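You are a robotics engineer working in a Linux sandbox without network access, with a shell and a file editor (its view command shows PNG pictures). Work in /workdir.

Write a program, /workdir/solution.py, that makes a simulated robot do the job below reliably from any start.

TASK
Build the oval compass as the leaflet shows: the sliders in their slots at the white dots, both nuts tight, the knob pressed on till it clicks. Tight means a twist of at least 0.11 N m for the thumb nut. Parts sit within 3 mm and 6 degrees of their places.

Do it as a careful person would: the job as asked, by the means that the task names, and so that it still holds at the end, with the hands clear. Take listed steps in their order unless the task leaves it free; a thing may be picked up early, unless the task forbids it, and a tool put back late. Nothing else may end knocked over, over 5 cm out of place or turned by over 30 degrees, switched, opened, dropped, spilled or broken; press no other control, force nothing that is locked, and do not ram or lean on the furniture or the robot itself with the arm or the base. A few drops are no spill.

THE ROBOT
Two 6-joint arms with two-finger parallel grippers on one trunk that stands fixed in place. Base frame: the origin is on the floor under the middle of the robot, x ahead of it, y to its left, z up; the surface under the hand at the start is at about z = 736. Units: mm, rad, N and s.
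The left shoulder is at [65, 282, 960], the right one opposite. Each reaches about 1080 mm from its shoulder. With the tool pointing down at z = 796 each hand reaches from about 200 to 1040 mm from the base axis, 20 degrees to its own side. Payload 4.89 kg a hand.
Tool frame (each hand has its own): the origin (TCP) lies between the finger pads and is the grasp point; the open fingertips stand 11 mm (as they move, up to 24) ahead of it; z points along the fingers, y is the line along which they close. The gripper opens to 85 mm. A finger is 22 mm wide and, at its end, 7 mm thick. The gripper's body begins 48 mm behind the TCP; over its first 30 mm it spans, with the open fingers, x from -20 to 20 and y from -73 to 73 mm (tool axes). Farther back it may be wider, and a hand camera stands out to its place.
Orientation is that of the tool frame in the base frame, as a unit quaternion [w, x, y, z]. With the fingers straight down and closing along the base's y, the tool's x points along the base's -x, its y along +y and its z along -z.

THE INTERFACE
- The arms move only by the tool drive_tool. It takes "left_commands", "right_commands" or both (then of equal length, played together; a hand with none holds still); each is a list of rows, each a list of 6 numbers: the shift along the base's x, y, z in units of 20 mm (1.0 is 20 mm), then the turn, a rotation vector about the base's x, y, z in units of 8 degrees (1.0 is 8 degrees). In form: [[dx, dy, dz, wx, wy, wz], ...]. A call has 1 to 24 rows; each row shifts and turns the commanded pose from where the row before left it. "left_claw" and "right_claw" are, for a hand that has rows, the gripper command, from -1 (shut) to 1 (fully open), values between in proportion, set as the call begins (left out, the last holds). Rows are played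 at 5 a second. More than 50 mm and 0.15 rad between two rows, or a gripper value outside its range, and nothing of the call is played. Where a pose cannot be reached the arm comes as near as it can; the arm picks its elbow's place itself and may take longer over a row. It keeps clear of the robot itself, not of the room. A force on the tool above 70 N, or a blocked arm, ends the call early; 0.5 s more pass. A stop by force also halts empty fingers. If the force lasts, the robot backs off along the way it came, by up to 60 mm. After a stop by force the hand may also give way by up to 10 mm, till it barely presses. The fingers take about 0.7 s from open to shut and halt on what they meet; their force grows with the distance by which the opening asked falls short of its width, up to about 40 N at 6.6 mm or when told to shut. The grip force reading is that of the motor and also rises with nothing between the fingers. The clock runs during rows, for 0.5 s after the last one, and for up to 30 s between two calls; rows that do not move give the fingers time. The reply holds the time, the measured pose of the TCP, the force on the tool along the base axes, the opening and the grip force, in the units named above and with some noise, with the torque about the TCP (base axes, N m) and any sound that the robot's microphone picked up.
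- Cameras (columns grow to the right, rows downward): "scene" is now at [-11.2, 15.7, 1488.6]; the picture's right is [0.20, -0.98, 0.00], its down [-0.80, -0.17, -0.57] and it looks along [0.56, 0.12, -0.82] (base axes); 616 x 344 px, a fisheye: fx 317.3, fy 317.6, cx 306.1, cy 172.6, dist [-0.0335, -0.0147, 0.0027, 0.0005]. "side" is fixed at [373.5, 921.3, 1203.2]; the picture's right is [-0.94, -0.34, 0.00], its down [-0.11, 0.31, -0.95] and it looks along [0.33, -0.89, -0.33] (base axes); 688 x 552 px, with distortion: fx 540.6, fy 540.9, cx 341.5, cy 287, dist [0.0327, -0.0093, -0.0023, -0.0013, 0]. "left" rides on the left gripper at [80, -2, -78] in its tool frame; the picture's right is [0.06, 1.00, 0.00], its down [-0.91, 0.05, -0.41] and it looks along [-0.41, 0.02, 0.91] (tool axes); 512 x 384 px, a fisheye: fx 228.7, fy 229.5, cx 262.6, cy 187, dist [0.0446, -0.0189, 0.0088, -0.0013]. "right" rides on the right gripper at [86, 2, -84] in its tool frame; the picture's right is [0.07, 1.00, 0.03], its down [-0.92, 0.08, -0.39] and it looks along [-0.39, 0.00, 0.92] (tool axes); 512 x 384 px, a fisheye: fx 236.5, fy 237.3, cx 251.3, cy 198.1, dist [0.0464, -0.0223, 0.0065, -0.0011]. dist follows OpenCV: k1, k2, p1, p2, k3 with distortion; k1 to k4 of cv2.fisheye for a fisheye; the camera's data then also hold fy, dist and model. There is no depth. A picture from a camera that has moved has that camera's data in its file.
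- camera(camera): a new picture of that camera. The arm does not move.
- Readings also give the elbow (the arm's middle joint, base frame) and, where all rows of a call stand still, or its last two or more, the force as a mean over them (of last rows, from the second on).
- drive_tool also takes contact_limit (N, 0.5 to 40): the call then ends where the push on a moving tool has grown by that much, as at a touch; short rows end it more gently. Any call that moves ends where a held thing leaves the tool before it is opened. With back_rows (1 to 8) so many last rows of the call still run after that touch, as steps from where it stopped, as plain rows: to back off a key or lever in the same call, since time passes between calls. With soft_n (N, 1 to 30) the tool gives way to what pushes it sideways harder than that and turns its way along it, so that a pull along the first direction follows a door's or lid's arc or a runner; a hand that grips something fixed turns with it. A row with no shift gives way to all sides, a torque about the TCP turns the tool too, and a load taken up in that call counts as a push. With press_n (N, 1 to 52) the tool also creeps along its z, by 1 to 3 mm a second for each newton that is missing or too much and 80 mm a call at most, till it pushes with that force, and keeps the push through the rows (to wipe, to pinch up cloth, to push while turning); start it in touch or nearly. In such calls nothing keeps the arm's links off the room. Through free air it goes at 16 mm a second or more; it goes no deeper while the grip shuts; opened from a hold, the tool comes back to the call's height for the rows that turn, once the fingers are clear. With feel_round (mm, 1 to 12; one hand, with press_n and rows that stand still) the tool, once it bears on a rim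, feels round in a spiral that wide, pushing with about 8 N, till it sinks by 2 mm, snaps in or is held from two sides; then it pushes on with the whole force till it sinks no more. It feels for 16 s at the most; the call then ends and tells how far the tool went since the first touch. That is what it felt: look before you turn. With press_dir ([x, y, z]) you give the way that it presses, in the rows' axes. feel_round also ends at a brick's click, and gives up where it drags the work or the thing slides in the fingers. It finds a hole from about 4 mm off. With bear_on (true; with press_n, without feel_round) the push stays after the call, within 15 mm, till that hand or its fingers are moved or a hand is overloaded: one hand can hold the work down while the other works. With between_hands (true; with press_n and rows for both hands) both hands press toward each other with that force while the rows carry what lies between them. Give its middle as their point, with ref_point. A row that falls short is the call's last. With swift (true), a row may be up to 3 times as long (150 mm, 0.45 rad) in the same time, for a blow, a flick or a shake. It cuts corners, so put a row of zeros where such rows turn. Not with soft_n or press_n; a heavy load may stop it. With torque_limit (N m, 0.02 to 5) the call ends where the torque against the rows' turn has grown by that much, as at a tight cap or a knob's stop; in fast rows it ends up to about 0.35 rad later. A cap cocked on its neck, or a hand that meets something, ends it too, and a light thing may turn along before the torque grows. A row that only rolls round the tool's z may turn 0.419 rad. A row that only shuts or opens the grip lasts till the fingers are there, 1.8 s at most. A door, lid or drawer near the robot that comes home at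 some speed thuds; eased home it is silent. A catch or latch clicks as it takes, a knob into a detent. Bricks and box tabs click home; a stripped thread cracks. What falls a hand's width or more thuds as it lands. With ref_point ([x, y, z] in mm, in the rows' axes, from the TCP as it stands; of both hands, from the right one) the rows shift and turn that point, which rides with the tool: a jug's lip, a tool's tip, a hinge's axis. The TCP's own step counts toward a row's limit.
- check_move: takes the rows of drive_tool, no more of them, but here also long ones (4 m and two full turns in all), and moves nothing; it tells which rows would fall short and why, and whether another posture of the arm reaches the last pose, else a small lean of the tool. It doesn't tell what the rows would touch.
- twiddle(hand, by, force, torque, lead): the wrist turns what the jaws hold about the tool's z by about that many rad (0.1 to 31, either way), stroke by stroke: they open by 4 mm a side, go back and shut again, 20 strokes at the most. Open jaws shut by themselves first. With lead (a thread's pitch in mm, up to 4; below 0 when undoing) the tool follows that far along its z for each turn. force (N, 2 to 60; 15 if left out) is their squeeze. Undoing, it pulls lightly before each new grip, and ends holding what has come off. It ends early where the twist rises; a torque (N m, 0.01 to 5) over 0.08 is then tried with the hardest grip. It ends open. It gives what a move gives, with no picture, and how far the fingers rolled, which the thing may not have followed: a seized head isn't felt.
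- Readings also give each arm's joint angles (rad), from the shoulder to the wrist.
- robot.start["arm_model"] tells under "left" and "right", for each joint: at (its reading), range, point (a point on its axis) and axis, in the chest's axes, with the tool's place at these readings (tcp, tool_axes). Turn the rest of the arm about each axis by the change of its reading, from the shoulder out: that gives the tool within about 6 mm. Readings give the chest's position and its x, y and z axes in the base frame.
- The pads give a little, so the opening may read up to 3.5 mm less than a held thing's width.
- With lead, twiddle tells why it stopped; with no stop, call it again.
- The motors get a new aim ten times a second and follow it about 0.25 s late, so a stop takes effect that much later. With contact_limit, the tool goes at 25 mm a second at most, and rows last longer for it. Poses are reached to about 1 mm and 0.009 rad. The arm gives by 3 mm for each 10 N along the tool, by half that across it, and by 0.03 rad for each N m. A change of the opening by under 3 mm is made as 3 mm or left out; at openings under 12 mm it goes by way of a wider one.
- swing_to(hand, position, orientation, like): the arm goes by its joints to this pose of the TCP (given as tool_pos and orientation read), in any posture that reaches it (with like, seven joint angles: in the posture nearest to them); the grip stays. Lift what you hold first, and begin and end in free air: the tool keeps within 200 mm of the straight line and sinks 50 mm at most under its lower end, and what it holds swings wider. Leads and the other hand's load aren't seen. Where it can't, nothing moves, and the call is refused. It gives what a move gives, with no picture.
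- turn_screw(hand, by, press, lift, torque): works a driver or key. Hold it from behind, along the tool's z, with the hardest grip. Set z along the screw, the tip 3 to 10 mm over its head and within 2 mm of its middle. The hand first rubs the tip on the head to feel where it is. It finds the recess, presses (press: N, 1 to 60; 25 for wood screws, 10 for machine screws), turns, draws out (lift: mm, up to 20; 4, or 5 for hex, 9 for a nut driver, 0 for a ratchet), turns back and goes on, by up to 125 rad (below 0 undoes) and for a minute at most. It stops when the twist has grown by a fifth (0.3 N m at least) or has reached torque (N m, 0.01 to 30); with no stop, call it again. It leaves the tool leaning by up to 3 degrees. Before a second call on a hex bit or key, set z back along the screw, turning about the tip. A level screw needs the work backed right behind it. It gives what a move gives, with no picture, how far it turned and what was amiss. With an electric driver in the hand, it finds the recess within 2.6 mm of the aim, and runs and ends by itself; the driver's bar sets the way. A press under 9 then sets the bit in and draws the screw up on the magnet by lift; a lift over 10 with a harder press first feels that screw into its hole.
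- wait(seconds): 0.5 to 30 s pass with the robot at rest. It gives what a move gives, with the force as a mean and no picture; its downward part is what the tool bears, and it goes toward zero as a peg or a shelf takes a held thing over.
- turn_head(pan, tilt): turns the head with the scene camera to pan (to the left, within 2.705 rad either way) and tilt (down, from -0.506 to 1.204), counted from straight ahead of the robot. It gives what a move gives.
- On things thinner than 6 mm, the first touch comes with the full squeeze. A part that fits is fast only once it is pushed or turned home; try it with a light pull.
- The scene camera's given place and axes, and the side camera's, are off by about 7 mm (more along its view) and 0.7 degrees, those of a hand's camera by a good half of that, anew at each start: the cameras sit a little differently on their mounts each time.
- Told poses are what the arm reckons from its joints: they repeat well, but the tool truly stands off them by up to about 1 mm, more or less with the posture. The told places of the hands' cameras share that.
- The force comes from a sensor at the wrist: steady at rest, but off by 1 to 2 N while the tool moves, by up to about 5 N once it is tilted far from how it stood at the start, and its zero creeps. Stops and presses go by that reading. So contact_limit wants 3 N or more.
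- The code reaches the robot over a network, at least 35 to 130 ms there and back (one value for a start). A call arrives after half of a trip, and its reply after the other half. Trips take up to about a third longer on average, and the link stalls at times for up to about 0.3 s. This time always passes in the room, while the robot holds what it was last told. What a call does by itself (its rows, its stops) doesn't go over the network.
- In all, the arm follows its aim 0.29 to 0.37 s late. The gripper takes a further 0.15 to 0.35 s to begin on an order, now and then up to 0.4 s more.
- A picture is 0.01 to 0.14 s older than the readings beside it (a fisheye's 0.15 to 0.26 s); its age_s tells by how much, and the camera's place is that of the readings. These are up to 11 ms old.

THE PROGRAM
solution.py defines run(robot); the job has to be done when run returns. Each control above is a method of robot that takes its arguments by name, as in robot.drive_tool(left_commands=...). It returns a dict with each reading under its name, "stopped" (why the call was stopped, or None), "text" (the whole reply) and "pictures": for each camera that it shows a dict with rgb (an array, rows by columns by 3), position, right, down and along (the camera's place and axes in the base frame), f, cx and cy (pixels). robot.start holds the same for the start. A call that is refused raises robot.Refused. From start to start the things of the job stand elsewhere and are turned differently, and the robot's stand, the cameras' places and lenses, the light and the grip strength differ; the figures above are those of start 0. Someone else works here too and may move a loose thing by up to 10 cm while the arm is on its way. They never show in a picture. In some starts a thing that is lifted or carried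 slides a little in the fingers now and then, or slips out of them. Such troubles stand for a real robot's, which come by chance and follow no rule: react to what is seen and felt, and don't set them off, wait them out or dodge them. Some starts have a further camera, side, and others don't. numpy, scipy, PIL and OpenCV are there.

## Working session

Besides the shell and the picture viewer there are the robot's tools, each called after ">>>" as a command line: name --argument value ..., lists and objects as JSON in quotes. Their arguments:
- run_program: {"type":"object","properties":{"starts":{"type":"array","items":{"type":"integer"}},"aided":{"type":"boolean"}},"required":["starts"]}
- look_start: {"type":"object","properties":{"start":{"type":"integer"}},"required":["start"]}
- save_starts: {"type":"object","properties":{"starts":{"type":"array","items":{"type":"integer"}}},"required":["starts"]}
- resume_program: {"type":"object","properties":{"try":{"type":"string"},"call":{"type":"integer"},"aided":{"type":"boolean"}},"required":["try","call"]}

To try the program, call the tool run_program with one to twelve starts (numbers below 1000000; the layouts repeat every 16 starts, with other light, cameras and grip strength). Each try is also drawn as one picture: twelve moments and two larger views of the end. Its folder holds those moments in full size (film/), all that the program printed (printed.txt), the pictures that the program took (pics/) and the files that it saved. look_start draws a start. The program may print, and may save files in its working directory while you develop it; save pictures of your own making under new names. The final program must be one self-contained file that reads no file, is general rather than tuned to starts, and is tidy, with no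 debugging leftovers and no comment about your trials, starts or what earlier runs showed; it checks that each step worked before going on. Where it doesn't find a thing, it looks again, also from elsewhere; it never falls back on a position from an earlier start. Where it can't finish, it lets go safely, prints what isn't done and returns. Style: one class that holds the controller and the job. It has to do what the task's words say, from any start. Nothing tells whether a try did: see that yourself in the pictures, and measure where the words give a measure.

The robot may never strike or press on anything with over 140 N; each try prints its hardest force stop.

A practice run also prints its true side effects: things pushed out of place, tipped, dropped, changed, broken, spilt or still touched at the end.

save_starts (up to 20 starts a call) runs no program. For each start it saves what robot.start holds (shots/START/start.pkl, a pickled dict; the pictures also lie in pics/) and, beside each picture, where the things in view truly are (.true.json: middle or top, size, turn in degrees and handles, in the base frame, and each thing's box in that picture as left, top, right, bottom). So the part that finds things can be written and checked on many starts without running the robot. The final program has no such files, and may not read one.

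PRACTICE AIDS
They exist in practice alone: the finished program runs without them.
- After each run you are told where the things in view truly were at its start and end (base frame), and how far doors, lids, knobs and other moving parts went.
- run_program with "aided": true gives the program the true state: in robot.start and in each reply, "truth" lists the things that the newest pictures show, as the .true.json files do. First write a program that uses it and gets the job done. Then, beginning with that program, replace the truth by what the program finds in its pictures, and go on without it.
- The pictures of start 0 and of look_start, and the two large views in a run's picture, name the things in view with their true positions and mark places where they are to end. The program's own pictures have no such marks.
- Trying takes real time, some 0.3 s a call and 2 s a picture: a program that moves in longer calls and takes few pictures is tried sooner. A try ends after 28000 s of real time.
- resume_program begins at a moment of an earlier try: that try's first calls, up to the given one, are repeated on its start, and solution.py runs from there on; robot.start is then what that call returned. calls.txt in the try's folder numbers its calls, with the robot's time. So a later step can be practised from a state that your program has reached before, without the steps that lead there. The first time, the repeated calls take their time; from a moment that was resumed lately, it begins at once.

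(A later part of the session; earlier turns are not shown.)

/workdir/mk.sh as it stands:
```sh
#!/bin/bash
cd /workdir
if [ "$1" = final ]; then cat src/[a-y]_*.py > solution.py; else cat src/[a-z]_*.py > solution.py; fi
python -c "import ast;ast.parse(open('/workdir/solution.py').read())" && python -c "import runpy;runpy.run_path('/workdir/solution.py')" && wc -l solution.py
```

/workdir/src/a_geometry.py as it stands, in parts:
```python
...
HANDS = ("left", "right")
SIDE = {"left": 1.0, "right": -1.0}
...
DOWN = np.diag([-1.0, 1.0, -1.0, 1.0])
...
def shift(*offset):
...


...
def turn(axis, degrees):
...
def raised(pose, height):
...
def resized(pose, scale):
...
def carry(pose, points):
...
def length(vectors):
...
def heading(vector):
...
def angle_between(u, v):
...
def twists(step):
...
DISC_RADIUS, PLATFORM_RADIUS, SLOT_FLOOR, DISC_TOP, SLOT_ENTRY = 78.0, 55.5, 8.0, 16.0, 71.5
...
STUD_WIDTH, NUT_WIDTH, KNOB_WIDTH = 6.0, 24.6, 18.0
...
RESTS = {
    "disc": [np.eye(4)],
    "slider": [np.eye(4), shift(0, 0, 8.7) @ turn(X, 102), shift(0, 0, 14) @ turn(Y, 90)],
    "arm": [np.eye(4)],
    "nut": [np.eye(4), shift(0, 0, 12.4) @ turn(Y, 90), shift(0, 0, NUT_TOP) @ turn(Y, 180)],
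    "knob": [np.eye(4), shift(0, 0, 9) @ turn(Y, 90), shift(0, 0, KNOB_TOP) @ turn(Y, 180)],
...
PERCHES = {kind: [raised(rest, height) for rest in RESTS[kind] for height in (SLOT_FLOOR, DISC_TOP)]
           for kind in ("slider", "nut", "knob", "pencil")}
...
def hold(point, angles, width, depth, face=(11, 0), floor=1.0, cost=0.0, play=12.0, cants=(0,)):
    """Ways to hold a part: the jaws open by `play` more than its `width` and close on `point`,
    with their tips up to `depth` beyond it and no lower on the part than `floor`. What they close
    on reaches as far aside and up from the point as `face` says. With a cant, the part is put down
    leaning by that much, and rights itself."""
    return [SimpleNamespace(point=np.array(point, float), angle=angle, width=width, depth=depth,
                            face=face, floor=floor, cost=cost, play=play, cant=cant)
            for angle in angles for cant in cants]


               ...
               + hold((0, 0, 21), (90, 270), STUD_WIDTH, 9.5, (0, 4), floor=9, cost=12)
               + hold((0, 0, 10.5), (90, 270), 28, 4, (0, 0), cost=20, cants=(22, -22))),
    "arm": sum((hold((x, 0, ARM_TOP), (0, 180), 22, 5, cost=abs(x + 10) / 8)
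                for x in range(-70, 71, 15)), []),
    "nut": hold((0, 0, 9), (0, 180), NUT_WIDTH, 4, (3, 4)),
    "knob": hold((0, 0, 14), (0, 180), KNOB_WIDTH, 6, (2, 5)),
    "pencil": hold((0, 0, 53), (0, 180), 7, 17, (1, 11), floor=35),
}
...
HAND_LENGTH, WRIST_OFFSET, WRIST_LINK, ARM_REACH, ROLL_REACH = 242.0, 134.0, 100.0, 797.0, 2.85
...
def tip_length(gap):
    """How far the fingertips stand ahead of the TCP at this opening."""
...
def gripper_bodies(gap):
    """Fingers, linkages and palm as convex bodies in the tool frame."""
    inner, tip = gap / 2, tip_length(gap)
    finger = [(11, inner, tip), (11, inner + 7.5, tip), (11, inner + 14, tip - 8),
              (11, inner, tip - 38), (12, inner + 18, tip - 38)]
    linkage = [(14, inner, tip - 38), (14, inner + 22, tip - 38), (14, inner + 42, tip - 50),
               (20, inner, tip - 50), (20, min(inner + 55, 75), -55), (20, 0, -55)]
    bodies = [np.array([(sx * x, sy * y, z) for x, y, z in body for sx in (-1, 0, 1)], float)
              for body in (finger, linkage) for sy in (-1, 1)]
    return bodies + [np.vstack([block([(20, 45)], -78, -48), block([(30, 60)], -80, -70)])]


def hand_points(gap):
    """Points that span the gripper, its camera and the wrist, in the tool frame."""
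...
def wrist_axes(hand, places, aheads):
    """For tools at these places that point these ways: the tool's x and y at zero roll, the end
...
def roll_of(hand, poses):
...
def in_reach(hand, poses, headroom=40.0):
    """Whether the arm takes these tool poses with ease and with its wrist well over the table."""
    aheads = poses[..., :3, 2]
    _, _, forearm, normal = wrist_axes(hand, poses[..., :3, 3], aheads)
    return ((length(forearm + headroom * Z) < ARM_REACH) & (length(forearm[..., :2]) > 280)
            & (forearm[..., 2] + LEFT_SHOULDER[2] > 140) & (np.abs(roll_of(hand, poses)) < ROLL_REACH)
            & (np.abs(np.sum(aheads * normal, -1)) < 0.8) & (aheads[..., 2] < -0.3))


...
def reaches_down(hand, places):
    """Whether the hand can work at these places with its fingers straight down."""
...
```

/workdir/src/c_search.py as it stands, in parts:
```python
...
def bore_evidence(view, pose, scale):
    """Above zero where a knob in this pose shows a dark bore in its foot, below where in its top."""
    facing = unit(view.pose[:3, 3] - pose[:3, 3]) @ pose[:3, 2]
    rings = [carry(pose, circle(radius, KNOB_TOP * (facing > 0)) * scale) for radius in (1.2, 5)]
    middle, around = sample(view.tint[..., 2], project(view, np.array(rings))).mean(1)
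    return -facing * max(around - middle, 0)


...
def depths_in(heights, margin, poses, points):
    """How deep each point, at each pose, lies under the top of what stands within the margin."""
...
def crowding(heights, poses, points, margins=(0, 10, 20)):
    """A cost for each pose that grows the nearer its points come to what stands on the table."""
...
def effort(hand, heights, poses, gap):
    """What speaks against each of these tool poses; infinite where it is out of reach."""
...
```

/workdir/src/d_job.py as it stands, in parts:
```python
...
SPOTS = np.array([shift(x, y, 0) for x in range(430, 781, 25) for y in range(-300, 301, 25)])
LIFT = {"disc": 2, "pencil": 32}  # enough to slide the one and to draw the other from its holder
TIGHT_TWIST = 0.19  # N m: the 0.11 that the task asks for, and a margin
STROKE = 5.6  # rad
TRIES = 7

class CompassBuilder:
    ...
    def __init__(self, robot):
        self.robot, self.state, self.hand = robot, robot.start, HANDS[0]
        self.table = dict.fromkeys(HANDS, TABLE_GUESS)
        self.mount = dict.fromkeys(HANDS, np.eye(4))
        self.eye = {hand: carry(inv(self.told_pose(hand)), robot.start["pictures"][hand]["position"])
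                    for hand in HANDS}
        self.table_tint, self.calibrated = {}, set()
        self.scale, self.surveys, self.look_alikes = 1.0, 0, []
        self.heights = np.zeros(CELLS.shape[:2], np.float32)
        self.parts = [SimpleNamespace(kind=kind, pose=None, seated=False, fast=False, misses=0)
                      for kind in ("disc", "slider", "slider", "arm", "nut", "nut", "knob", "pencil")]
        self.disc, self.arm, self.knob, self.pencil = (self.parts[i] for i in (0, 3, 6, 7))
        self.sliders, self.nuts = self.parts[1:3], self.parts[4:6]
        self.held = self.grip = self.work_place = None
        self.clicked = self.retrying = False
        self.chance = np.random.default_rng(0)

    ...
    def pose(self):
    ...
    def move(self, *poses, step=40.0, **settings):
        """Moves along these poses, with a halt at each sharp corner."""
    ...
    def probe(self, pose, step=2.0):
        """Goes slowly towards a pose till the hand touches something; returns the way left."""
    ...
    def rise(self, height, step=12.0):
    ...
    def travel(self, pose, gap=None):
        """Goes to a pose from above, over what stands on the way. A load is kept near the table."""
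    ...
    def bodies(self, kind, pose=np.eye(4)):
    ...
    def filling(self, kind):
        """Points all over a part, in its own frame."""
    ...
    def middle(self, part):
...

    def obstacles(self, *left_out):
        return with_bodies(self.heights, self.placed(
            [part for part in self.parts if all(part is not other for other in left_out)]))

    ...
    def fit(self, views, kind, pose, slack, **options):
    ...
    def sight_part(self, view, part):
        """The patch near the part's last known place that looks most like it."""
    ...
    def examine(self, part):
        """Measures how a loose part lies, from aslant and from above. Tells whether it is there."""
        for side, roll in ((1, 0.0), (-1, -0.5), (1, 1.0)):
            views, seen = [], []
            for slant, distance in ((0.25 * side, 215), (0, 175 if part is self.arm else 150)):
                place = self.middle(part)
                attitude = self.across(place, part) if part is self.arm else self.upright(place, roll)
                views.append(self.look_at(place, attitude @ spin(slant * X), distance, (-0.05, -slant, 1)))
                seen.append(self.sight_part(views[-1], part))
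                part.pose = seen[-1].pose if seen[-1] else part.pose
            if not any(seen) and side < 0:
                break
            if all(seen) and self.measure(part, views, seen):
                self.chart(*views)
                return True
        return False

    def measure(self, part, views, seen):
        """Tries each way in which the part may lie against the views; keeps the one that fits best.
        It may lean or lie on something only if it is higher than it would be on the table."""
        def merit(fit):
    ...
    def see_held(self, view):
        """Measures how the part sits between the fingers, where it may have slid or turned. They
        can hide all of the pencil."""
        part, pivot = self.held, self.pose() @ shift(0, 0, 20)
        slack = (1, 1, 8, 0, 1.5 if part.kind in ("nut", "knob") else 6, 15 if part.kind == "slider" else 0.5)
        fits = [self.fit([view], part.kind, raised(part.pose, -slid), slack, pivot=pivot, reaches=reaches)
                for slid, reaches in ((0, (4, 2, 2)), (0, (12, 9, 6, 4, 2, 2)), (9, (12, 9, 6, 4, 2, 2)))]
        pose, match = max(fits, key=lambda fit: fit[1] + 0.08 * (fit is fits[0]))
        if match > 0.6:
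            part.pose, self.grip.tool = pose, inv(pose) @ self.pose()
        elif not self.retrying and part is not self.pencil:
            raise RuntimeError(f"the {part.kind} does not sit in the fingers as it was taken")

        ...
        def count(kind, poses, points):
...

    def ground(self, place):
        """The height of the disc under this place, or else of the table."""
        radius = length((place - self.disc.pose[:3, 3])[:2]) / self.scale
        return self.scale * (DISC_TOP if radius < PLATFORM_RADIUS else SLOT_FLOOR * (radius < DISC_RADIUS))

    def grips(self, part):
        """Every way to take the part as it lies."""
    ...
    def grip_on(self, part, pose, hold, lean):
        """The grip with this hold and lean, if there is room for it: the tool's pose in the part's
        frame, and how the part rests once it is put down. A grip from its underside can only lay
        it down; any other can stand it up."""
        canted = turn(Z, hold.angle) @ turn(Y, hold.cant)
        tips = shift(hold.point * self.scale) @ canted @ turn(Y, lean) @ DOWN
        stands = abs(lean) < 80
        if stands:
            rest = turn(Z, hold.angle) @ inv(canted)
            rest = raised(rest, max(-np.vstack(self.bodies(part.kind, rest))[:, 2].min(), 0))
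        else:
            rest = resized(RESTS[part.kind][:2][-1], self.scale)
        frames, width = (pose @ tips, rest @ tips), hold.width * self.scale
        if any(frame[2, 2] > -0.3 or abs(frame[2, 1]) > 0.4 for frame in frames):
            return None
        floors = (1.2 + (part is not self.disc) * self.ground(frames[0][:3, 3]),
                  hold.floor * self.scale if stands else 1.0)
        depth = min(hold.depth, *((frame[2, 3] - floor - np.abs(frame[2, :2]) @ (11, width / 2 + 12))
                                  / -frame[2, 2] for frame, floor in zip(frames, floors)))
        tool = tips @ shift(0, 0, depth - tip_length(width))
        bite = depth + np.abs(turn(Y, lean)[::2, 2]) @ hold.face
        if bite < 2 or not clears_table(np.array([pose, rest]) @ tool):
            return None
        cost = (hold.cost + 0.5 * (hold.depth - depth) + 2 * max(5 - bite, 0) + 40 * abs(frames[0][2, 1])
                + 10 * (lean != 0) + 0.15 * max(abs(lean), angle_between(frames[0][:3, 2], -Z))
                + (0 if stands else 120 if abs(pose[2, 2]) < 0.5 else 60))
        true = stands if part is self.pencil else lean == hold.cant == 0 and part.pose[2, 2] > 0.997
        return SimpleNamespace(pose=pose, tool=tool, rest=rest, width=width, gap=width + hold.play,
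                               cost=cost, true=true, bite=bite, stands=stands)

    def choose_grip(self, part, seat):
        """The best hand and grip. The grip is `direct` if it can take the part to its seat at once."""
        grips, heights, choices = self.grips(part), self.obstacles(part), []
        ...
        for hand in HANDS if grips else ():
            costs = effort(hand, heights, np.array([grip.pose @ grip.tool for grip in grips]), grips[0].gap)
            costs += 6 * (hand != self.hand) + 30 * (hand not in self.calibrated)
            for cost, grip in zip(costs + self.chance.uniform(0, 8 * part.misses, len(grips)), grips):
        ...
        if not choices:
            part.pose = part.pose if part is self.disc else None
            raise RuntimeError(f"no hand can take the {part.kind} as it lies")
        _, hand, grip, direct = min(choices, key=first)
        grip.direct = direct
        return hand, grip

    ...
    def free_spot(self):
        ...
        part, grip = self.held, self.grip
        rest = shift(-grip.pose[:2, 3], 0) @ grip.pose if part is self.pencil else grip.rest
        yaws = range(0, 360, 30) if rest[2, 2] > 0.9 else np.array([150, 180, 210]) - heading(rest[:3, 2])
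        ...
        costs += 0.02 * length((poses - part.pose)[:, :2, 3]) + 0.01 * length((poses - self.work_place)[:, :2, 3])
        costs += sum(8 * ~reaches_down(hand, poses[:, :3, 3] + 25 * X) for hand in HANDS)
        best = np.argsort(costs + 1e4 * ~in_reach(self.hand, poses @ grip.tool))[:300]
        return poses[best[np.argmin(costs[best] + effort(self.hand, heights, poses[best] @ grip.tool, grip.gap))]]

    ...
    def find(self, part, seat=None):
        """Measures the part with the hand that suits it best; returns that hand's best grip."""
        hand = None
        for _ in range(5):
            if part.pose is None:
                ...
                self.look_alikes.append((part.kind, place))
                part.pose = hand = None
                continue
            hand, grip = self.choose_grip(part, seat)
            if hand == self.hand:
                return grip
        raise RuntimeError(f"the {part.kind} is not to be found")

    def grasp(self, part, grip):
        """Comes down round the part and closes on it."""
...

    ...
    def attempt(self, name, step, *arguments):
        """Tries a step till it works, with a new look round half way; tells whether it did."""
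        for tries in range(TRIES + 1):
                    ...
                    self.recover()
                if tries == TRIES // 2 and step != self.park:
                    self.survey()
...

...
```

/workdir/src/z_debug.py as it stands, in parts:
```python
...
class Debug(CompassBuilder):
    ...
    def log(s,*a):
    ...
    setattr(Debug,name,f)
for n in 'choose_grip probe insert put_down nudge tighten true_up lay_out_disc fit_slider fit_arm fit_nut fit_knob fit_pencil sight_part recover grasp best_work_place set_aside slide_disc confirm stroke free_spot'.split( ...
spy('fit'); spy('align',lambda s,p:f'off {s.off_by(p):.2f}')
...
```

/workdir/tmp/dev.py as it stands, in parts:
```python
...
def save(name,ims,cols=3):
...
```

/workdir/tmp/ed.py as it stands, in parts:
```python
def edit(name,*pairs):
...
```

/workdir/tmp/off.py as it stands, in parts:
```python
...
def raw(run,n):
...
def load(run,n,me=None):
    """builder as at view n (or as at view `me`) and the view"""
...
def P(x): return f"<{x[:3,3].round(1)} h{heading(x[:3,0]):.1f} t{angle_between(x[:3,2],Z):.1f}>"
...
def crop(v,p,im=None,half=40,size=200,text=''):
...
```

```bash
cd /workdir && cat > tmp/u4.py <<'E'
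import glob,re,numpy as np
n=0
for f in sorted(glob.glob('runs/0[0-9][0-9]_*/log.txt')):
    L=open(f).read().split('\n'); 
    try: pr=open(f.replace('log.txt','printed.txt')).read()
    except: pr=''
    ch=[int(x) for x in re.findall(r'CHAOS \w+ (\d+)',pr)]
    if len(L)<150: continue
    n+=1
    disc=None; last=-1; out=[]
    for i,l in enumerate(L):
        m=re.search(r'see_disc.*disc <\[ *([-\d.]+) +([-\d.]+)',l)
        if m: disc=np.array([float(m[1]),float(m[2])])
        m=re.search(r'^ *(\d+) +(\d+) +drive 2 0 \{\} <\[ *([-\d.]+) +([-\d.]+)',l)
        if m: tp=int(m[2]); pp=np.array([float(m[3]),float(m[4])])
        m=re.search(r'^ *(\d+) +(\d+).*RAISED the (\w+) left the fingers',l)
        if m and int(m[1])!=last:
            last=int(m[1])
            if any(0<=last-c<6 for c in ch): continue
            for k in L[i:]:
                q=re.search(r'measure \('+m[3]+r'.*-> \w+ \w+ <\[ *([-\d.]+) +([-\d.]+).*?(tilt \d+)?$',k)
                if q:
                    p=np.array([float(q[1]),float(q[2])]); out.append(f"{m[3]} {int(m[2])-tp}s d{np.linalg.norm(p-pp):.0f} r{np.linalg.norm(p-disc):.0f} {q[3]}"); break
    if out: print(f[5:-8],'; '.join(out))
print(n)
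E
python tmp/u4.py; tmp/lg 033_start217 341 360 | cut -c1-150; tmp/lm 033_start218 375 445
```

```text
021_start4 arm 4s d26 r351 tilt 0
021_start7 arm 5s d136 r28 tilt 0
024_start12 arm 4s d65 r92 tilt 22
024_start13 arm 3s d54 r125 tilt 0
024_start8 arm 3s d16 r145 tilt 0
026_start37 slider 6s d191 r127 tilt 0
029_start109 knob 4s d72 r176 tilt 90; knob 4s d54 r127 tilt 0
029_start110 pencil 6s d128 r270 tilt 96
030_start201 slider 4s d27 r117 tilt 0
033_start213 arm 5s d104 r141 tilt 0
033_start218 pencil 6s d127 r113 tilt 71; pencil 6s d57 r67 tilt 79
49
342 769 drive 9 c4 <[496.9 293.9 27.2] h172.5 t150.0> F [0.4, 0.9, 0.7] M -0.04 gap 36.0 
342 769 probe (<[497.3 294.1 27.5] h172.4 t150.0>, 3.00) -> 0.59 
343 770 drive 2 0 {} <[496.9 293.9 27.2] h172.5 t150.0> F [0.5, 1.0, 0.8] M -0.06 gap 23.2 
343 770 grasp (nut, grip(lean 150 cost 100.1 direct False at [-1.5 0. 6.9])) -> None 
344 772 free_spot () -> <[455. 300. 11.8] h150.0 t90.0> 
346 778 drive 10 c4 <[467. 292.7 25.] h149.8 t119.9> F [1.7, -0.2, 1.2] M 0.0 gap 23.2 TOUCH
346 778 probe (<[467. 293.1 19.3] h150.0 t120.0>) -> 5.66 
348 782 put_down () -> None 
352 790 measure (nut, (v74, v75), (sight(0.86 [448. 301. 12.]), sight(0.83 [448. 301. 12.]))) -> True nut <[454. 297.5 11.8] h-35.3 t90.0> ERR [0.2 -0
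352 790 choose_grip (nut, <[505. 190. 27.1] h-158.7 t0.0>) -> (right, grip(lean 38 cost 19.3 direct False at [0.6 0. 7.8])) 
354 797 grasp (nut, grip(lean 38 cost 19.3 direct False at [0.6 0. 7.8])) RAISED a move ended early: out of reach
354 797 fit_nut (1) RAISED a move ended early: out of reach
356 800 recover () -> None 
360 808 measure (nut, (v76, v77), (sight(0.87 [448. 301. 12.]), sight(0.85 [448. 301. 12.]))) -> True nut <[453.8 297.4 11.8] h-26.1 t90.0> ERR [0.1 -
360 808 choose_grip (nut, <[505. 190. 27.1] h-158.7 t0.0>) -> (right, grip(lean 38 cost 19.3 direct False at [0.6 0. 7.8])) 
381 816 put_down () -> None 
385 823 measure (v71, v72) -> True knob <[629.4 -100.4 22.8] h-45.1 t180.0> ERR [0.4 0.6 0.1] yaw 30.0 tilt 0
385 823 choose_grip (knob, <[719. -7.2 22.1] h-53.2 t0.0>) RAISED no hand can take the knob as it lies
404 858 survey () -> None 
408 869 measure (v81, v82) -> True knob <[628.7 -101.6 0.] h-158.2 t0.0> ERR [-0.3 -0.6 -1.] yaw 30.0 tilt 0
408 869 grip (right, grip(lean 0 cost 0.0 direct True at [0. 0. 7.6])) 
414 882 see_arm (v83) -> True arm <[708.7 4.2 15.7] h-53.1 t0.2> ERR [-0.3 -0.8 -0.7] yaw -53.0 tilt 1(0.96, 0.72)
414 882 see_held (v83) -> None knob <[784.4 13.1 49.9] h-167.6 t0.6> ERR [0.3 -0.9 -2.1] yaw 20.0 tilt 0
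417 888 insert (<[718.5 -8.7 54.5] h141.9 t179.5>, 10.47) RAISED the knob left the fingers
423 898 measure (v84, v85) -> True knob <[862.8 -11.5 8.6] h87.9 t90.0> ERR [-0.4 -1.2 -0.8] yaw -5.0 tilt 90
423 898 grip (left, grip(lean 60 cost 20.9 direct False at [1.6 -0. 12.4])) 
430 915 measure (v86, v87) -> True knob <[863.2 -10.6 8.6] h-96.4 t90.0> ERR [0.3 -0.2 0.3] yaw -5.0 tilt 90
430 915 grip (left, grip(lean 60 cost 20.9 direct False at [1.6 -0. 12.4])) 
438 937 put_down () -> None 
442 943 measure (v88, v89) -> True knob <[629.1 175.2 22.8] h-59.1 t180.0> ERR [0.1 0.2 0.1] yaw 128.0 tilt 0
442 943 choose_grip (knob, <[718.7 -9.1 21.3] h-53.1 t0.0>) RAISED no hand can take the knob as it lies
```

```bash
cd /workdir && sed -n 353,355p runs/033_start217/calls.txt | cut -c1-300; cat > tmp/u5.py <<'E'
exec(open('/workdir/tmp/off.py').read())
b,v=load('033_start217',75); b.nuts[1].pose=raw('033_start217',76)['me']['parts'][5].pose
h,g=b.choose_grip(b.nuts[1],None); T=g.pose@g.tool; print(h,P(T),T[:3,2].round(2),roll_of(h,T),wrist_axes(h,T[:3,3],T[:3,2])[2:], T[:3,3]-242*T[:3,2])
ims=[]
for n in (71,88,81):
    b,v1=load('033_start218',n); b,v2=load('033_start218',n+1); views=[v1,v2]
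    seen=[b.sight_part(v,b.knob) for v in views]
    for g in seen[-1].guesses:
        f=b.fit(views,'knob',g,(6,6,0.1,0,0,12)); print(n,P(f[0]),round(f[1],2),[round(bore_evidence(v,f[0],b.scale),2) for v in views])
    ims+=[crop(v,b.middle(b.knob),half=30,size=200) for v in views]
save('tmp/u1.png',ims,6)
E
python tmp/u5.py
```

```text
353 795.8 s drive_tool
354 796.9 s drive_tool
355 798.5 s drive_tool
right <[430.8 310.7  26. ] h-29.7 t128.0> [ 0.68 -0.39 -0.62] -1.3843128148927462 (array([289.70572699, 681.59881341, -32.42924664]), array([-0.92031817,  0.39117064,  0.        ])) [265.08041917 405.05996826 174.96067716]
71 <[ 629.4 -100.4   22.8] h-45.1 t180.0> 0.99 [np.float64(0.0), np.float64(0.0)]
71 <[ 629.1 -101.     0. ] h133.6 t0.0> 0.92 [np.float64(-0.0), np.float64(-0.0)]
88 <[629.1 175.2  22.8] h-59.1 t180.0> 0.99 [np.float64(0.0), np.float64(0.0)]
88 <[629.1 174.4   0. ] h121.2 t0.0> 0.91 [np.float64(-0.0), np.float64(-0.0)]
81 <[ 628.7 -101.6    0. ] h-158.2 t0.0> 0.93 [np.float64(-0.0), np.float64(-0.0)]
81 <[ 628.5 -101.4   22.8] h19.5 t180.0> 0.9 [np.float64(0.0), np.float64(0.0)]
```

View /workdir/tmp/u1.png

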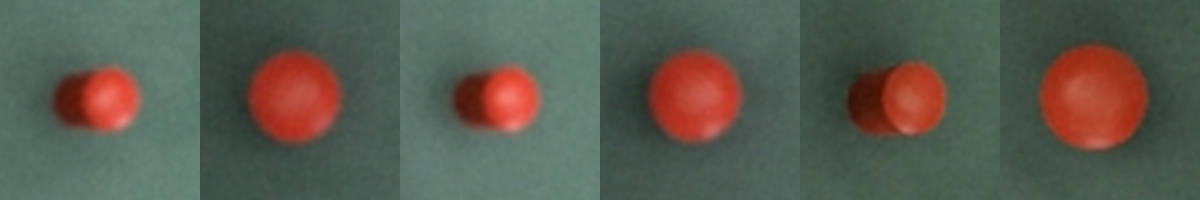

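```bash
cd /workdir && cat > tmp/e.py <<'E'
exec(open('/workdir/tmp/ed.py').read())
edit('a_geometry.py',
'''    "nut": hold((0, 0, 9), (0, 180), NUT_WIDTH, 4, (3, 4)),''',
'''    "nut": hold((0, 0, 9), (0, 180), NUT_WIDTH, 4, (3, 4), cants=(0, 22, -22)),''',
'28, 4, (0, 0), cost=20, cants=(22, -22))','28, 4, (0, 0), cost=12, cants=(22, -22))',
'face=face, floor=floor, cost=cost, play=play, cant=cant)','face=face, floor=floor, cost=cost + 0.4 * abs(cant), play=play, cant=cant)',
'''    """Whether the arm takes these tool poses with ease and with its wrist well over the table."""
''','''    """Whether the arm takes these tool poses with ease, with its wrist well over the table and
    away from the other arm."""
''',
'''            & (np.abs(np.sum(aheads * normal, -1)) < 0.8) & (aheads[..., 2] < -0.3))''',
'''            & (np.abs(np.sum(aheads * normal, -1)) < 0.8) & (aheads[..., 2] < -0.3)
            & (SIDE[hand] * (poses[..., 1, 3] - HAND_LENGTH * aheads[..., 1]) > -360))''')
edit('c_search.py',
'''    """Above zero where a knob in this pose shows a dark bore in its foot, below where in its top."""''',
'''    """Above zero where a knob in this pose shows a dark bore in its foot, or none in its top."""''',
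'return -facing * max(around - middle, 0)','return -facing * (max(around - middle, 0) - 0.1 * facing ** 2)')
edit('d_job.py',
'TRIES = 7','TRIES = 12',
'if tries == TRIES // 2 and step != self.park:','if tries % 5 == 4 and step != self.park:',
'with a new look round half way;','with a new look round now and then;',
'''SimpleNamespace(kind=kind, pose=None, seated=False, fast=False, misses=0)
                      for kind in ("disc", "slider", "slider", "arm", "nut", "nut", "knob", "pencil")]''',
'''SimpleNamespace(kind=kind, pose=None, seated=False, fast=False, misses=0, doubts=0)
                      for kind in ("disc", "slider", "slider", "arm", "nut", "nut", "knob", "pencil")]''',
'''        elif not self.retrying and part is not self.pencil:
''','''        elif part.doubts < 2 and part is not self.pencil:
            part.doubts += 1
''',
'''        """Measures how a loose part lies, from aslant and from above. Tells whether it is there."""''',
'''        """Measures how a loose part lies, from aslant and from above. Tells whether it is there.
        A small one that lies on the disc in no known way counts as missed already."""''',
'''                return True
        return False

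    def measure(''','''                return True
        lodged = all(seen) and part.kind in PERCHES and self.radius(self.middle(part)) < DISC_RADIUS + 15
        part.misses += 2 * lodged
        return lodged

    def measure(''',
'''    def ground(self, place):
        """The height of the disc under this place, or else of the table."""
        radius = length((place - self.disc.pose[:3, 3])[:2]) / self.scale
        return self.scale * (DISC_TOP if radius < PLATFORM_RADIUS else SLOT_FLOOR * (radius < DISC_RADIUS))

''','',
'''    def obstacles(self''','''    def radius(self, place):
        """How far a place lies from the disc's axis, at scale 1."""
        return length((place - self.disc.pose[:3, 3])[:2]) / self.scale

    def ground(self, place):
        """The height of the disc under this place, or else of the table."""
        radius = self.radius(place)
        return self.scale * (DISC_TOP if radius < PLATFORM_RADIUS else SLOT_FLOOR * (radius < DISC_RADIUS))

    def obstacles(self''',
'np.abs(turn(Y, lean)[::2, 2])','np.abs(turn(Y, lean + hold.cant)[::2, 2])',
'''        true = stands if part is self.pencil else lean == hold.cant == 0 and part.pose[2, 2] > 0.997
''','''        steady = part.pose[2, 2] > 0.997 and (part.pose[2, 3] < 4 or part is self.arm)
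        true = stands if part is self.pencil else steady and lean == hold.cant == 0
''',
'costs += 6 * (hand != self.hand)','costs += (6 - 8 * part.misses) * (hand != self.hand)',
'''            part.pose = part.pose if part is self.disc else None
''','''            part.pose = part.pose if part is self.disc else None
            part.misses += 1
''',
'''                part.pose = hand = None
                continue
''','''                part.pose = hand = None
                continue
            elif part.misses > 1 and part.kind in PERCHES:
                self.shove(part)
                continue
''',
'''        hand = None
        for _ in range(5):''','''        hand = None
        for _ in range(6):''',
'''    def grasp(self''','''    def plan_shove(self, part, attitude):
        """A shove along the x of this attitude, off the disc and down its steps: what speaks
        against it, the poses of the tool and the motion of the part."""
        points, heights = carry(part.pose, self.filling(part.kind)), self.obstacles(part)
        middle, ahead = (points.min(0) + points.max(0)) / 2, attitude[:3, 0]
        distance = next(way for way in itertools.count(32, 4)
                        if self.radius(middle + way * ahead) > DISC_RADIUS + 45)
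        motions = np.array([shift(way * ahead) for way in range(0, distance, 4)])
        behind = middle - (((middle - points) @ ahead).max() + 16) * ahead
        starts = shift(behind[:2], tip_length(4)) @ attitude @ twists(180) @ DOWN
        tools = motions @ starts[np.abs(roll_of(self.hand, starts)).argmin()]
        lifts = depths_in(heights, 5, tools, hand_points(4)).max(1) + 1.5
        tools[:, 2, 3] += lifts
        cost = (crowding(heights, motions, points[::3] + 2 * Z).sum() / 4 + distance / 10
                + crowding(heights, motions[-1:], points[::3] * (X + Y), (10, 25, 40))[0]
                + 10 * max(lifts.max() - middle[2], 0) + length(middle + distance * ahead - MID_TABLE) / 10
                + self.chance.uniform(0, 10))
        return cost if in_reach(self.hand, tools).all() else np.inf, tools, motions[-1]

    def shove(self, part):
        """Pushes a part that cannot be taken where it lies to where the table is free."""
        part.misses = 0
        cost, tools, motion = min((self.plan_shove(part, attitude) for attitude in twists(15)), key=first)
        if cost < np.inf:
            self.travel(raised(tools[0], 30), gap=4)
            self.probe(tools[0], 3.0)
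            self.move(*tools[1:], step=5, contact_limit=5)
            self.rise(30)
            part.pose = motion @ part.pose

    def grasp(self''',
'''LIFT = {''','''MID_TABLE = np.array([620.0, 0.0, 0.0])
LIFT = {''',
'''        costs += sum(8 * ~reaches_down(hand, poses[:, :3, 3] + 25 * X) for hand in HANDS)
''','''        costs += sum(8 * ~reaches_down(hand, poses[:, :3, 3] + 25 * X) for hand in HANDS)
        costs += 0.04 * length(poses[:, :3, 3] - MID_TABLE) * (rest[2, 2] < 0.9)
''')
edit('z_debug.py',"stroke free_spot'","stroke free_spot shove'")
E
python tmp/e.py; sed -i 's/way for way in itertools.count/far for far in itertools.count/; s/middle + way \* ahead/middle + far * ahead/; s/shift(way \* ahead) for way in/shift(far * ahead) for far in/' src/d_job.py; ./mk.sh; cat > tmp/u6.py <<'E'
exec(open('/workdir/tmp/off.py').read())
import time
for run,n,i in (('033_start209',54,2),('033_start210',66,2),('033_start212',45,1),('033_start214',47,1),('033_start218',117,7),('033_start211',65,4)):
    b,v=load(run,n); part=b.parts[i]; t=time.time()
    plans=sorted((b.plan_shove(part,a) for a in twists(15)),key=first)
    print(run,v.call,'radial',round(heading(b.middle(part)-b.disc.pose[:3,3])),round(b.radius(b.middle(part))),f'{time.time()-t:.1f}s')
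    for c,tools,m in plans[:2]: print('   ',round(c),round(heading(m[:3,3])),round(length(m[:3,3])),(tools[:,2,3]-24.3).round()[::2])
b.nuts[0].misses=0
h,g=b.choose_grip(b.nuts[0],None); print(h,g.cost,g.bite,P(g.rest),P(g.pose@g.tool))
E
python tmp/u6.py
```

```text
1860 solution.py
033_start209 184 radial -47 100 0.1s
    29 -135 72 [8. 8. 8. 8. 8. 8. 2. 2. 2. 2.]
    41 -120 52 [10. 10. 10. 10. 10. 10.  2.]
033_start210 217 radial -61 63 0.1s
    115 -75 64 [18. 18. 18. 18. 18. 18. 10. 10. 10.]
    117 -45 64 [18. 18. 18. 18. 18. 18. 10. 10. 10.]
033_start212 140 radial 43 71 0.1s
    50 0 52 [16. 16. 16. 16. 16.  9.  9.]
    50 30 44 [16. 16. 16. 16. 16.  9.]
033_start214 146 radial -100 46 0.1s
    42 -105 84 [19. 19. 19. 19. 19. 19. 19. 19. 10. 10. 10.]
    49 -120 88 [19. 19. 19. 19. 19. 19. 19. 19. 19. 10. 10. 10.]
033_start218 538 radial -54 73 0.1s
    654 30 92 [ 9.  9. 38. 46. 46. 46. 46. 46. 46. 15.  9.  9.]
    664 15 72 [ 9. 46. 46. 46. 46. 46. 46. 46. 23. 15.]
033_start211 240 radial -101 159 0.1s
    17 120 28 [2. 2. 2. 2.]
    17 105 28 [1. 1. 1. 1.]
right 24.500000000022006 8.8266781621228 <[0.  0.  2.5] h0.0 t22.0> <[ 659.  -150.    27.7] h180.0 t142.0>
```

```bash
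cd /workdir && cat > tmp/u7.py <<'E'
exec(open('/workdir/tmp/off.py').read())
b,v=load('033_start218',108); b2,v2=load('033_start218',107)
b.pencil.pose=shift(770.1,35.9,11.5)@np.eye(4); views=[v2,v]; b.pencil.pose=raw('033_start218',108)['me']['parts'][7].pose
seen=[b.sight_part(x,b.pencil) for x in views]; b.measure(b.pencil,views,seen); p=b.pencil
print(P(p.pose),p.pose[:3,2].round(2),[round(b.radius(carry(p.pose,z*Z*b.scale))) for z in (0,27,53,76)],[carry(p.pose,z*Z*b.scale)[2].round() for z in (0,27,53,76)])
gs=b.grips(p); H=b.obstacles(p)
for h in HANDS:
    c=effort(h,H,np.array([g.pose@g.tool for g in gs]),gs[0].gap)
    for i in np.argsort(c+[g.cost for g in gs])[:4]:
        g=gs[i]; d=depths_in(H,0,(g.pose@g.tool)[None],hand_points(g.gap))[0]; print(h,round(180-angle_between(g.tool[:3,2],Z)),round(g.cost),c[i].round(),d.max().round(1),hand_points(g.gap)[d.argmax()].round())
save('tmp/u1.png',[crop(x,b.middle(p),half=130,size=400) for x in views],2)
E
python tmp/u7.py; tmp/lg 033_start218 516 517
```

```text
<[770.1  35.9  11.5] h-93.6 t79.3> [-0.5  -0.84  0.19] [71, 66, 72, 83] [np.float64(11.0), np.float64(16.0), np.float64(21.0), np.float64(25.0)]
left 38 26 39.0 35.5 [-11. -17.  24.]
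left 38 26 40.0 35.5 [11. 17. 24.]
left 46 26 42.0 35.5 [-11. -17.  24.]
left 46 26 42.0 35.5 [11. 17. 24.]
right 38 26 36.0 35.5 [11. 17. 24.]
right 46 26 39.0 35.5 [11. 17. 24.]
right 60 28 39.0 35.5 [11. 17. 24.]
right 68 28 39.0 35.5 [11. 17. 24.]
517 1099 drive 9 c4 <[737.6 -16.4 56.] h-115.2 t138.4> F [0.8, 3.5, -0.6] M -0.15 gap 18.9 TOUCH
517 1099 probe (<[736.8 -17.3 35.7] h-115.2 t138.4>, 3.00) -> 20.34 
517 1099 grasp (pencil, grip(lean 38 cost 26.2 direct True at [2.5 -0. 47.2])) RAISED the fingers met something on their way to the pencil
517 1099 fit_pencil () RAISED the fingers met something on their way to the pencil
```

View /workdir/tmp/u1.png

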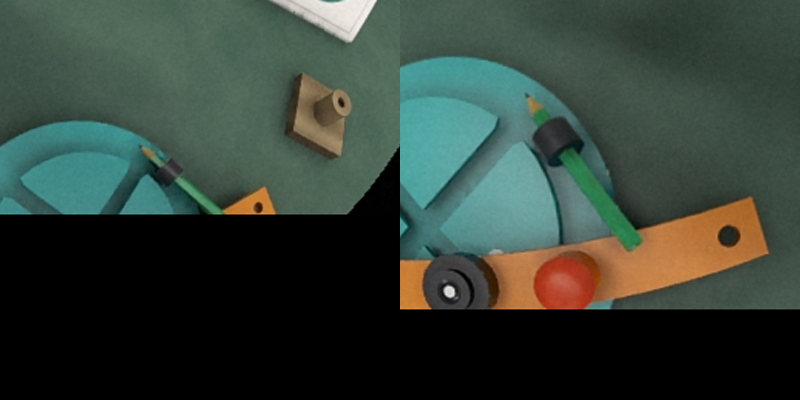

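```bash
cd /workdir && tmp/lg 033_start218 540 580 | grep -E "TOUCH|choose_grip|measure" | sed -E 's/\(pencil, \(v.*\)\)\) ->//; s/choose_grip.*-> //' | cut -c1-150
```

```text
540 1146 measure  True pencil <[765.1 37. 26.] h91.5 t96.2> ERR [-0.6 -0.8 4.8] true yaw
540 1146 (left, grip(lean 46 cost 27.0 direct True at [2.3 0. 48.2])) 
542 1154 drive 10 c4 <[732.1 -20.3 54.9] h54.4 t129.7> F [2.7, -0.2, -1.7] M 0.35 gap 18.9 TOUCH
548 1165 measure  True pencil <[762.8 36.6 30.] h49.8 t99.8> ERR [-0.8 -0.1 6.6] true ya
548 1165 (right, grip(lean 60 cost 24.9 direct True at [5.7 -0. 47.2])) 
555 1183 measure  True pencil <[764.2 35.3 10.3] h-145.9 t78.5> ERR [-0.3 -0.6 -1.] true
555 1183 (right, grip(lean 46 cost 31.0 direct True at [2.2 -0. 48.3])) 
557 1190 drive 9 c4 <[726.9 -12.5 51.6] h-116.8 t146.1> F [-0.3, 2.3, -1.2] M -0.14 gap 18.9 TOUCH
563 1199 measure  True pencil <[757. 35. 19.9] h50.2 t99.9> ERR [-0.9 -1.3 -0.7] true y
563 1199 (right, grip(lean 115 cost 158.6 direct False at [-1.3 0. 49.8])) 
565 1206 drive 9 c4 <[736.2 -2.7 40.6] h-119.3 t164.9> F [0.8, -2.3, 0.2] M -0.06 gap 18.9 TOUCH
571 1214 measure  True pencil <[757.2 35.7 18.2] h69.9 t98.5> ERR [0. -0.7 -1.5] true y
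571 1214 (right, grip(lean 115 cost 159.3 direct False at [-1.7 0. 49.6])) 
573 1222 drive 9 c4 <[737.8 -1.9 40.2] h-118.2 t163.5> F [0.8, -2.2, 0.3] M -0.06 gap 18.9 TOUCH
```

```bash
cd /workdir && cat > tmp/e.py <<'E'
exec(open('/workdir/tmp/ed.py').read())
edit('a_geometry.py',
'''    "pencil": hold((0, 0, 53), (0, 180), 7, 17, (1, 11), floor=35),''',
'''    "pencil": (hold((0, 0, 53), (0, 180), 7, 17, (1, 11), floor=35)
               + hold((0, 0, 27), (0, 180), 15.2, 5, (2, 0), floor=35, cost=5)),''',
'''              (11, inner, tip - 38), (12, inner + 18, tip - 38)]''',
'''              (11, inner + 16, tip - 23), (11, inner, tip - 38), (12, inner + 18, tip - 38)]''')
edit('d_job.py',
'''lodged = all(seen) and part.kind in PERCHES and self.radius(self.middle(part)) < DISC_RADIUS + 15''',
'lodged = all(seen) and self.perched(part)',
'''    def obstacles(self''','''    def perched(self, part):
        """Whether a small loose part lies on the disc or against it."""
        return part.kind in PERCHES and self.radius(self.middle(part)) < DISC_RADIUS + 15

    def obstacles(self''',
'''                + (0 if stands else 120 if abs(pose[2, 2]) < 0.5 else 60))
        steady = part.pose[2, 2] > 0.997 and (part.pose[2, 3] < 4 or part is self.arm)
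        true = stands if part is self.pencil else steady and lean == hold.cant == 0
''','''                + (0 if stands else 10 if self.perched(part) else 120 if abs(pose[2, 2]) < 0.5 else 60))
        true = stands if part is self.pencil else part.pose[2, 2] > 0.997 and lean == hold.cant == 0
''',
'cost=cost, true=true, bite=bite','cost=cost, true=true and not self.perched(part), bite=bite',
'''        if stands:
            rest = turn(Z, hold.angle) @ inv(canted)
            rest = raised(rest, max(-np.vstack(self.bodies(part.kind, rest))[:, 2].min(), 0))
        else:
            rest = resized(RESTS[part.kind][:2][-1], self.scale)
''','''        rest = self.grounded(part, turn(Z, hold.angle) @ inv(canted) if stands else RESTS[part.kind][:2][-1])
''',
'''    def radius(self''','''    def grounded(self, part, pose):
        """The part's pose when it is turned like this and touches the table at the origin."""
        attitude = resized(pose, 0)
        return raised(attitude, max(-np.vstack(self.bodies(part.kind, attitude))[:, 2].min(), 0))

    def radius(self''',
'rest = shift(-grip.pose[:2, 3], 0) @ grip.pose if part is self.pencil else grip.rest',
'rest = self.grounded(part, grip.pose) if part is self.pencil else grip.rest')
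E
python tmp/e.py; python tmp/u7.py; python tmp/u3.py | cut -c1-170 | sed -n '2p;7,8p;12,13p;17p'
for x in 209:54 210:47 211:63 212:43 214:45 217:74 218:107; do grep "snap v${x#*:} " runs/033_start${x%:*}/log.txt | cut -c1-30; done
tmp/mkres.sh 033_start209:54 033_start210:47 033_start211:63 033_start212:43 033_start214:45 033_start217:74 033_start218:107 <<'E'
for p,a in ((b.sliders[0],(b.fit_slider,0)),(b.sliders[1],(b.fit_slider,1)),(b.nuts[0],(b.fit_nut,0)),(b.nuts[1],(b.fit_nut,1)),(b.knob,(b.fit_knob,)),(b.pencil,(b.fit_pencil,))):
    if not p.seated: print(b.attempt('s',*a)); break
E
```

```text
<[770.1  35.9  11.5] h-93.6 t79.3> [-0.5  -0.84  0.19] [71, 66, 72, 83] [np.float64(11.0), np.float64(16.0), np.float64(21.0), np.float64(25.0)]
left 90 43 16.0 6.0 [-11.  21.  24.]
left 90 43 18.0 6.0 [ 11. -21.  24.]
left 38 26 47.0 35.5 [-11. -17.  24.]
left 38 26 48.0 35.5 [11. 17. 24.]
right 90 43 14.0 6.0 [-11.  21.  24.]
right 90 43 23.0 6.0 [ 11. -21.  24.]
right 38 26 45.0 35.5 [11. 17. 24.]
right 68 28 44.0 35.5 [11. 17. 24.]
slider <[0.  0.  8.7] h0.0 t102.0> 7 0.02s [lean90 w29 c45 bite3.4 tilt12] [lean112 w29 c167 bite3.8 tilt10] [lean115 w6 c168 bite2.6 tilt13] [lean93 w29 c170 bite3.9 til
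nut <[ 0.   0.  12.4] h0.0 t90.0> 57 0.12s [lean38 w26 c19 bite7.0 tilt52] [lean22 w26 c19 bite8.8 tilt68] [lean30 w26 c19 bite8.3 tilt60] [lean60 w26 c24 bite8.6 tilt30]
nut <[ 0.  0. 14.] h180.0 t180.0> 24 0.11s [lean150 w26 c99 bite3.3 tilt30] [lean158 w26 c108 bite4.7 tilt22]
knob <[0. 0. 9.] h0.0 t90.0> 13 0.03s [lean60 w19 c20 bite7.3 tilt30] [lean68 w19 c21 bite8.1 tilt22] [lean38 w19 c22 bite4.4 tilt52] [lean30 w19 c28 bite2.7 tilt60] [lea
knob <[ 0.  0. 24.] h180.0 t180.0> 24 0.04s [lean115 w19 c97 bite2.2 tilt65] [lean150 w19 c100 bite3.1 tilt30]
pencil <[ 0.   0.  10.7] h180.0 t95.5> 17 0.07s [lean68 w7 c30 bite4.6 tilt28] [lean60 w7 c30 bite4.3 tilt36] [lean46 w7 c33 bite2.7 tilt50] [lean90 w16 c148 bite7.0 tilt
184   389   snap v54 left <[79
151   317   snap v47 right <[6
228   482   snap v63 right <[7
132   282   snap v43 left <[81
137   279   snap v45 right <[7
350   787   snap v74 right <[4
513  1090   snap v107 right <[
```

>>> resume_program --try "033_start209" --call 184 --aided true

```text
start 209: the program ran to its end; ended at 544 s after 66 calls; force stops 0; side effects: none; picture: runs/034_start209/film.png
truly, at the start (base frame, mm): slotted disc middle [811.0, 299.0, 745.0], turned 167.0 degrees; stud slider middle [670.0, 244.0, 751.0], turned 150.0 degrees; stud slider middle [674.0, -80.0, 751.0], turned 0.0 degrees; drawing arm middle [611.0, 103.0, 745.0], turned -84.0 degrees; collared pencil middle [931.0, 15.0, 791.0], turned -58.0 degrees; thumb nut middle [730.0, 70.0, 744.0], turned -17.0 degrees; thumb nut middle [898.0, 117.0, 744.0], turned 171.0 degrees; guide knob middle [787.0, 79.0, 746.0], turned -45.0 degrees; arm rest middle [683.0, 425.0, 745.0], turned -53.0 degrees; stem cap middle [666.0, 545.0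, 763.0], turned -84.0 degrees; stem cap middle [622.0, 541.0, 763.0], turned -84.0 degrees; lead tube middle [798.0, 561.0, 776.0], turned -42.0 degrees; stem cap middle [662.0, 581.0, 763.0], turned -84.0 degrees; lead tube middle [764.0, 591.0, 776.0], turned -42.0 degrees; stem cap middle [618.0, 576.0, 763.0], turned -84.0 degrees; set case middle [702.0, -337.0, 741.0], turned -87.0 degrees
truly, at the end (base frame, mm): slotted disc middle [629.0, 151.0, 745.0], turned 167.0 degrees; stud slider middle [638.0, 190.0, 759.0], turned -102.0 degrees; stud slider middle [599.0, 158.0, 759.0], turned 167.0 degrees; drawing arm middle [530.0, -25.0, 745.0], turned -30.0 degrees; collared pencil middle [931.0, 15.0, 791.0], turned -58.0 degrees; thumb nut middle [730.0, 70.0, 744.0], turned -17.0 degrees; thumb nut middle [898.0, 117.0, 744.0], turned 171.0 degrees; guide knob middle [787.0, 79.0, 746.0], turned -45.0 degrees; arm rest middle [683.0, 425.0, 745.0], turned -53.0 degrees; stem cap middle [622.0, 541.0, 763.0], turned -84.0 degrees; stem cap middle [618.0, 576.0, 763.0], turned -84.0 degrees; stem cap middle [615.0, 612.0, 763.0], turned -84.0 degrees; stem cap middle [666.0, 545.0, 763.0], turned -84.0 degrees; stem cap middle [662.0, 581.0, 763.0], turned -84.0 degrees; peg block middle [640.0, 579.0, 748.0], turned -84.0 degrees; stem cap middle [658.0, 617.0, 763.0], turned -84.0 degrees
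s: the fingers met something on their way to the slider
True
```

```bash
cd /workdir && ./mk.sh
```

```text
1865 solution.py
```

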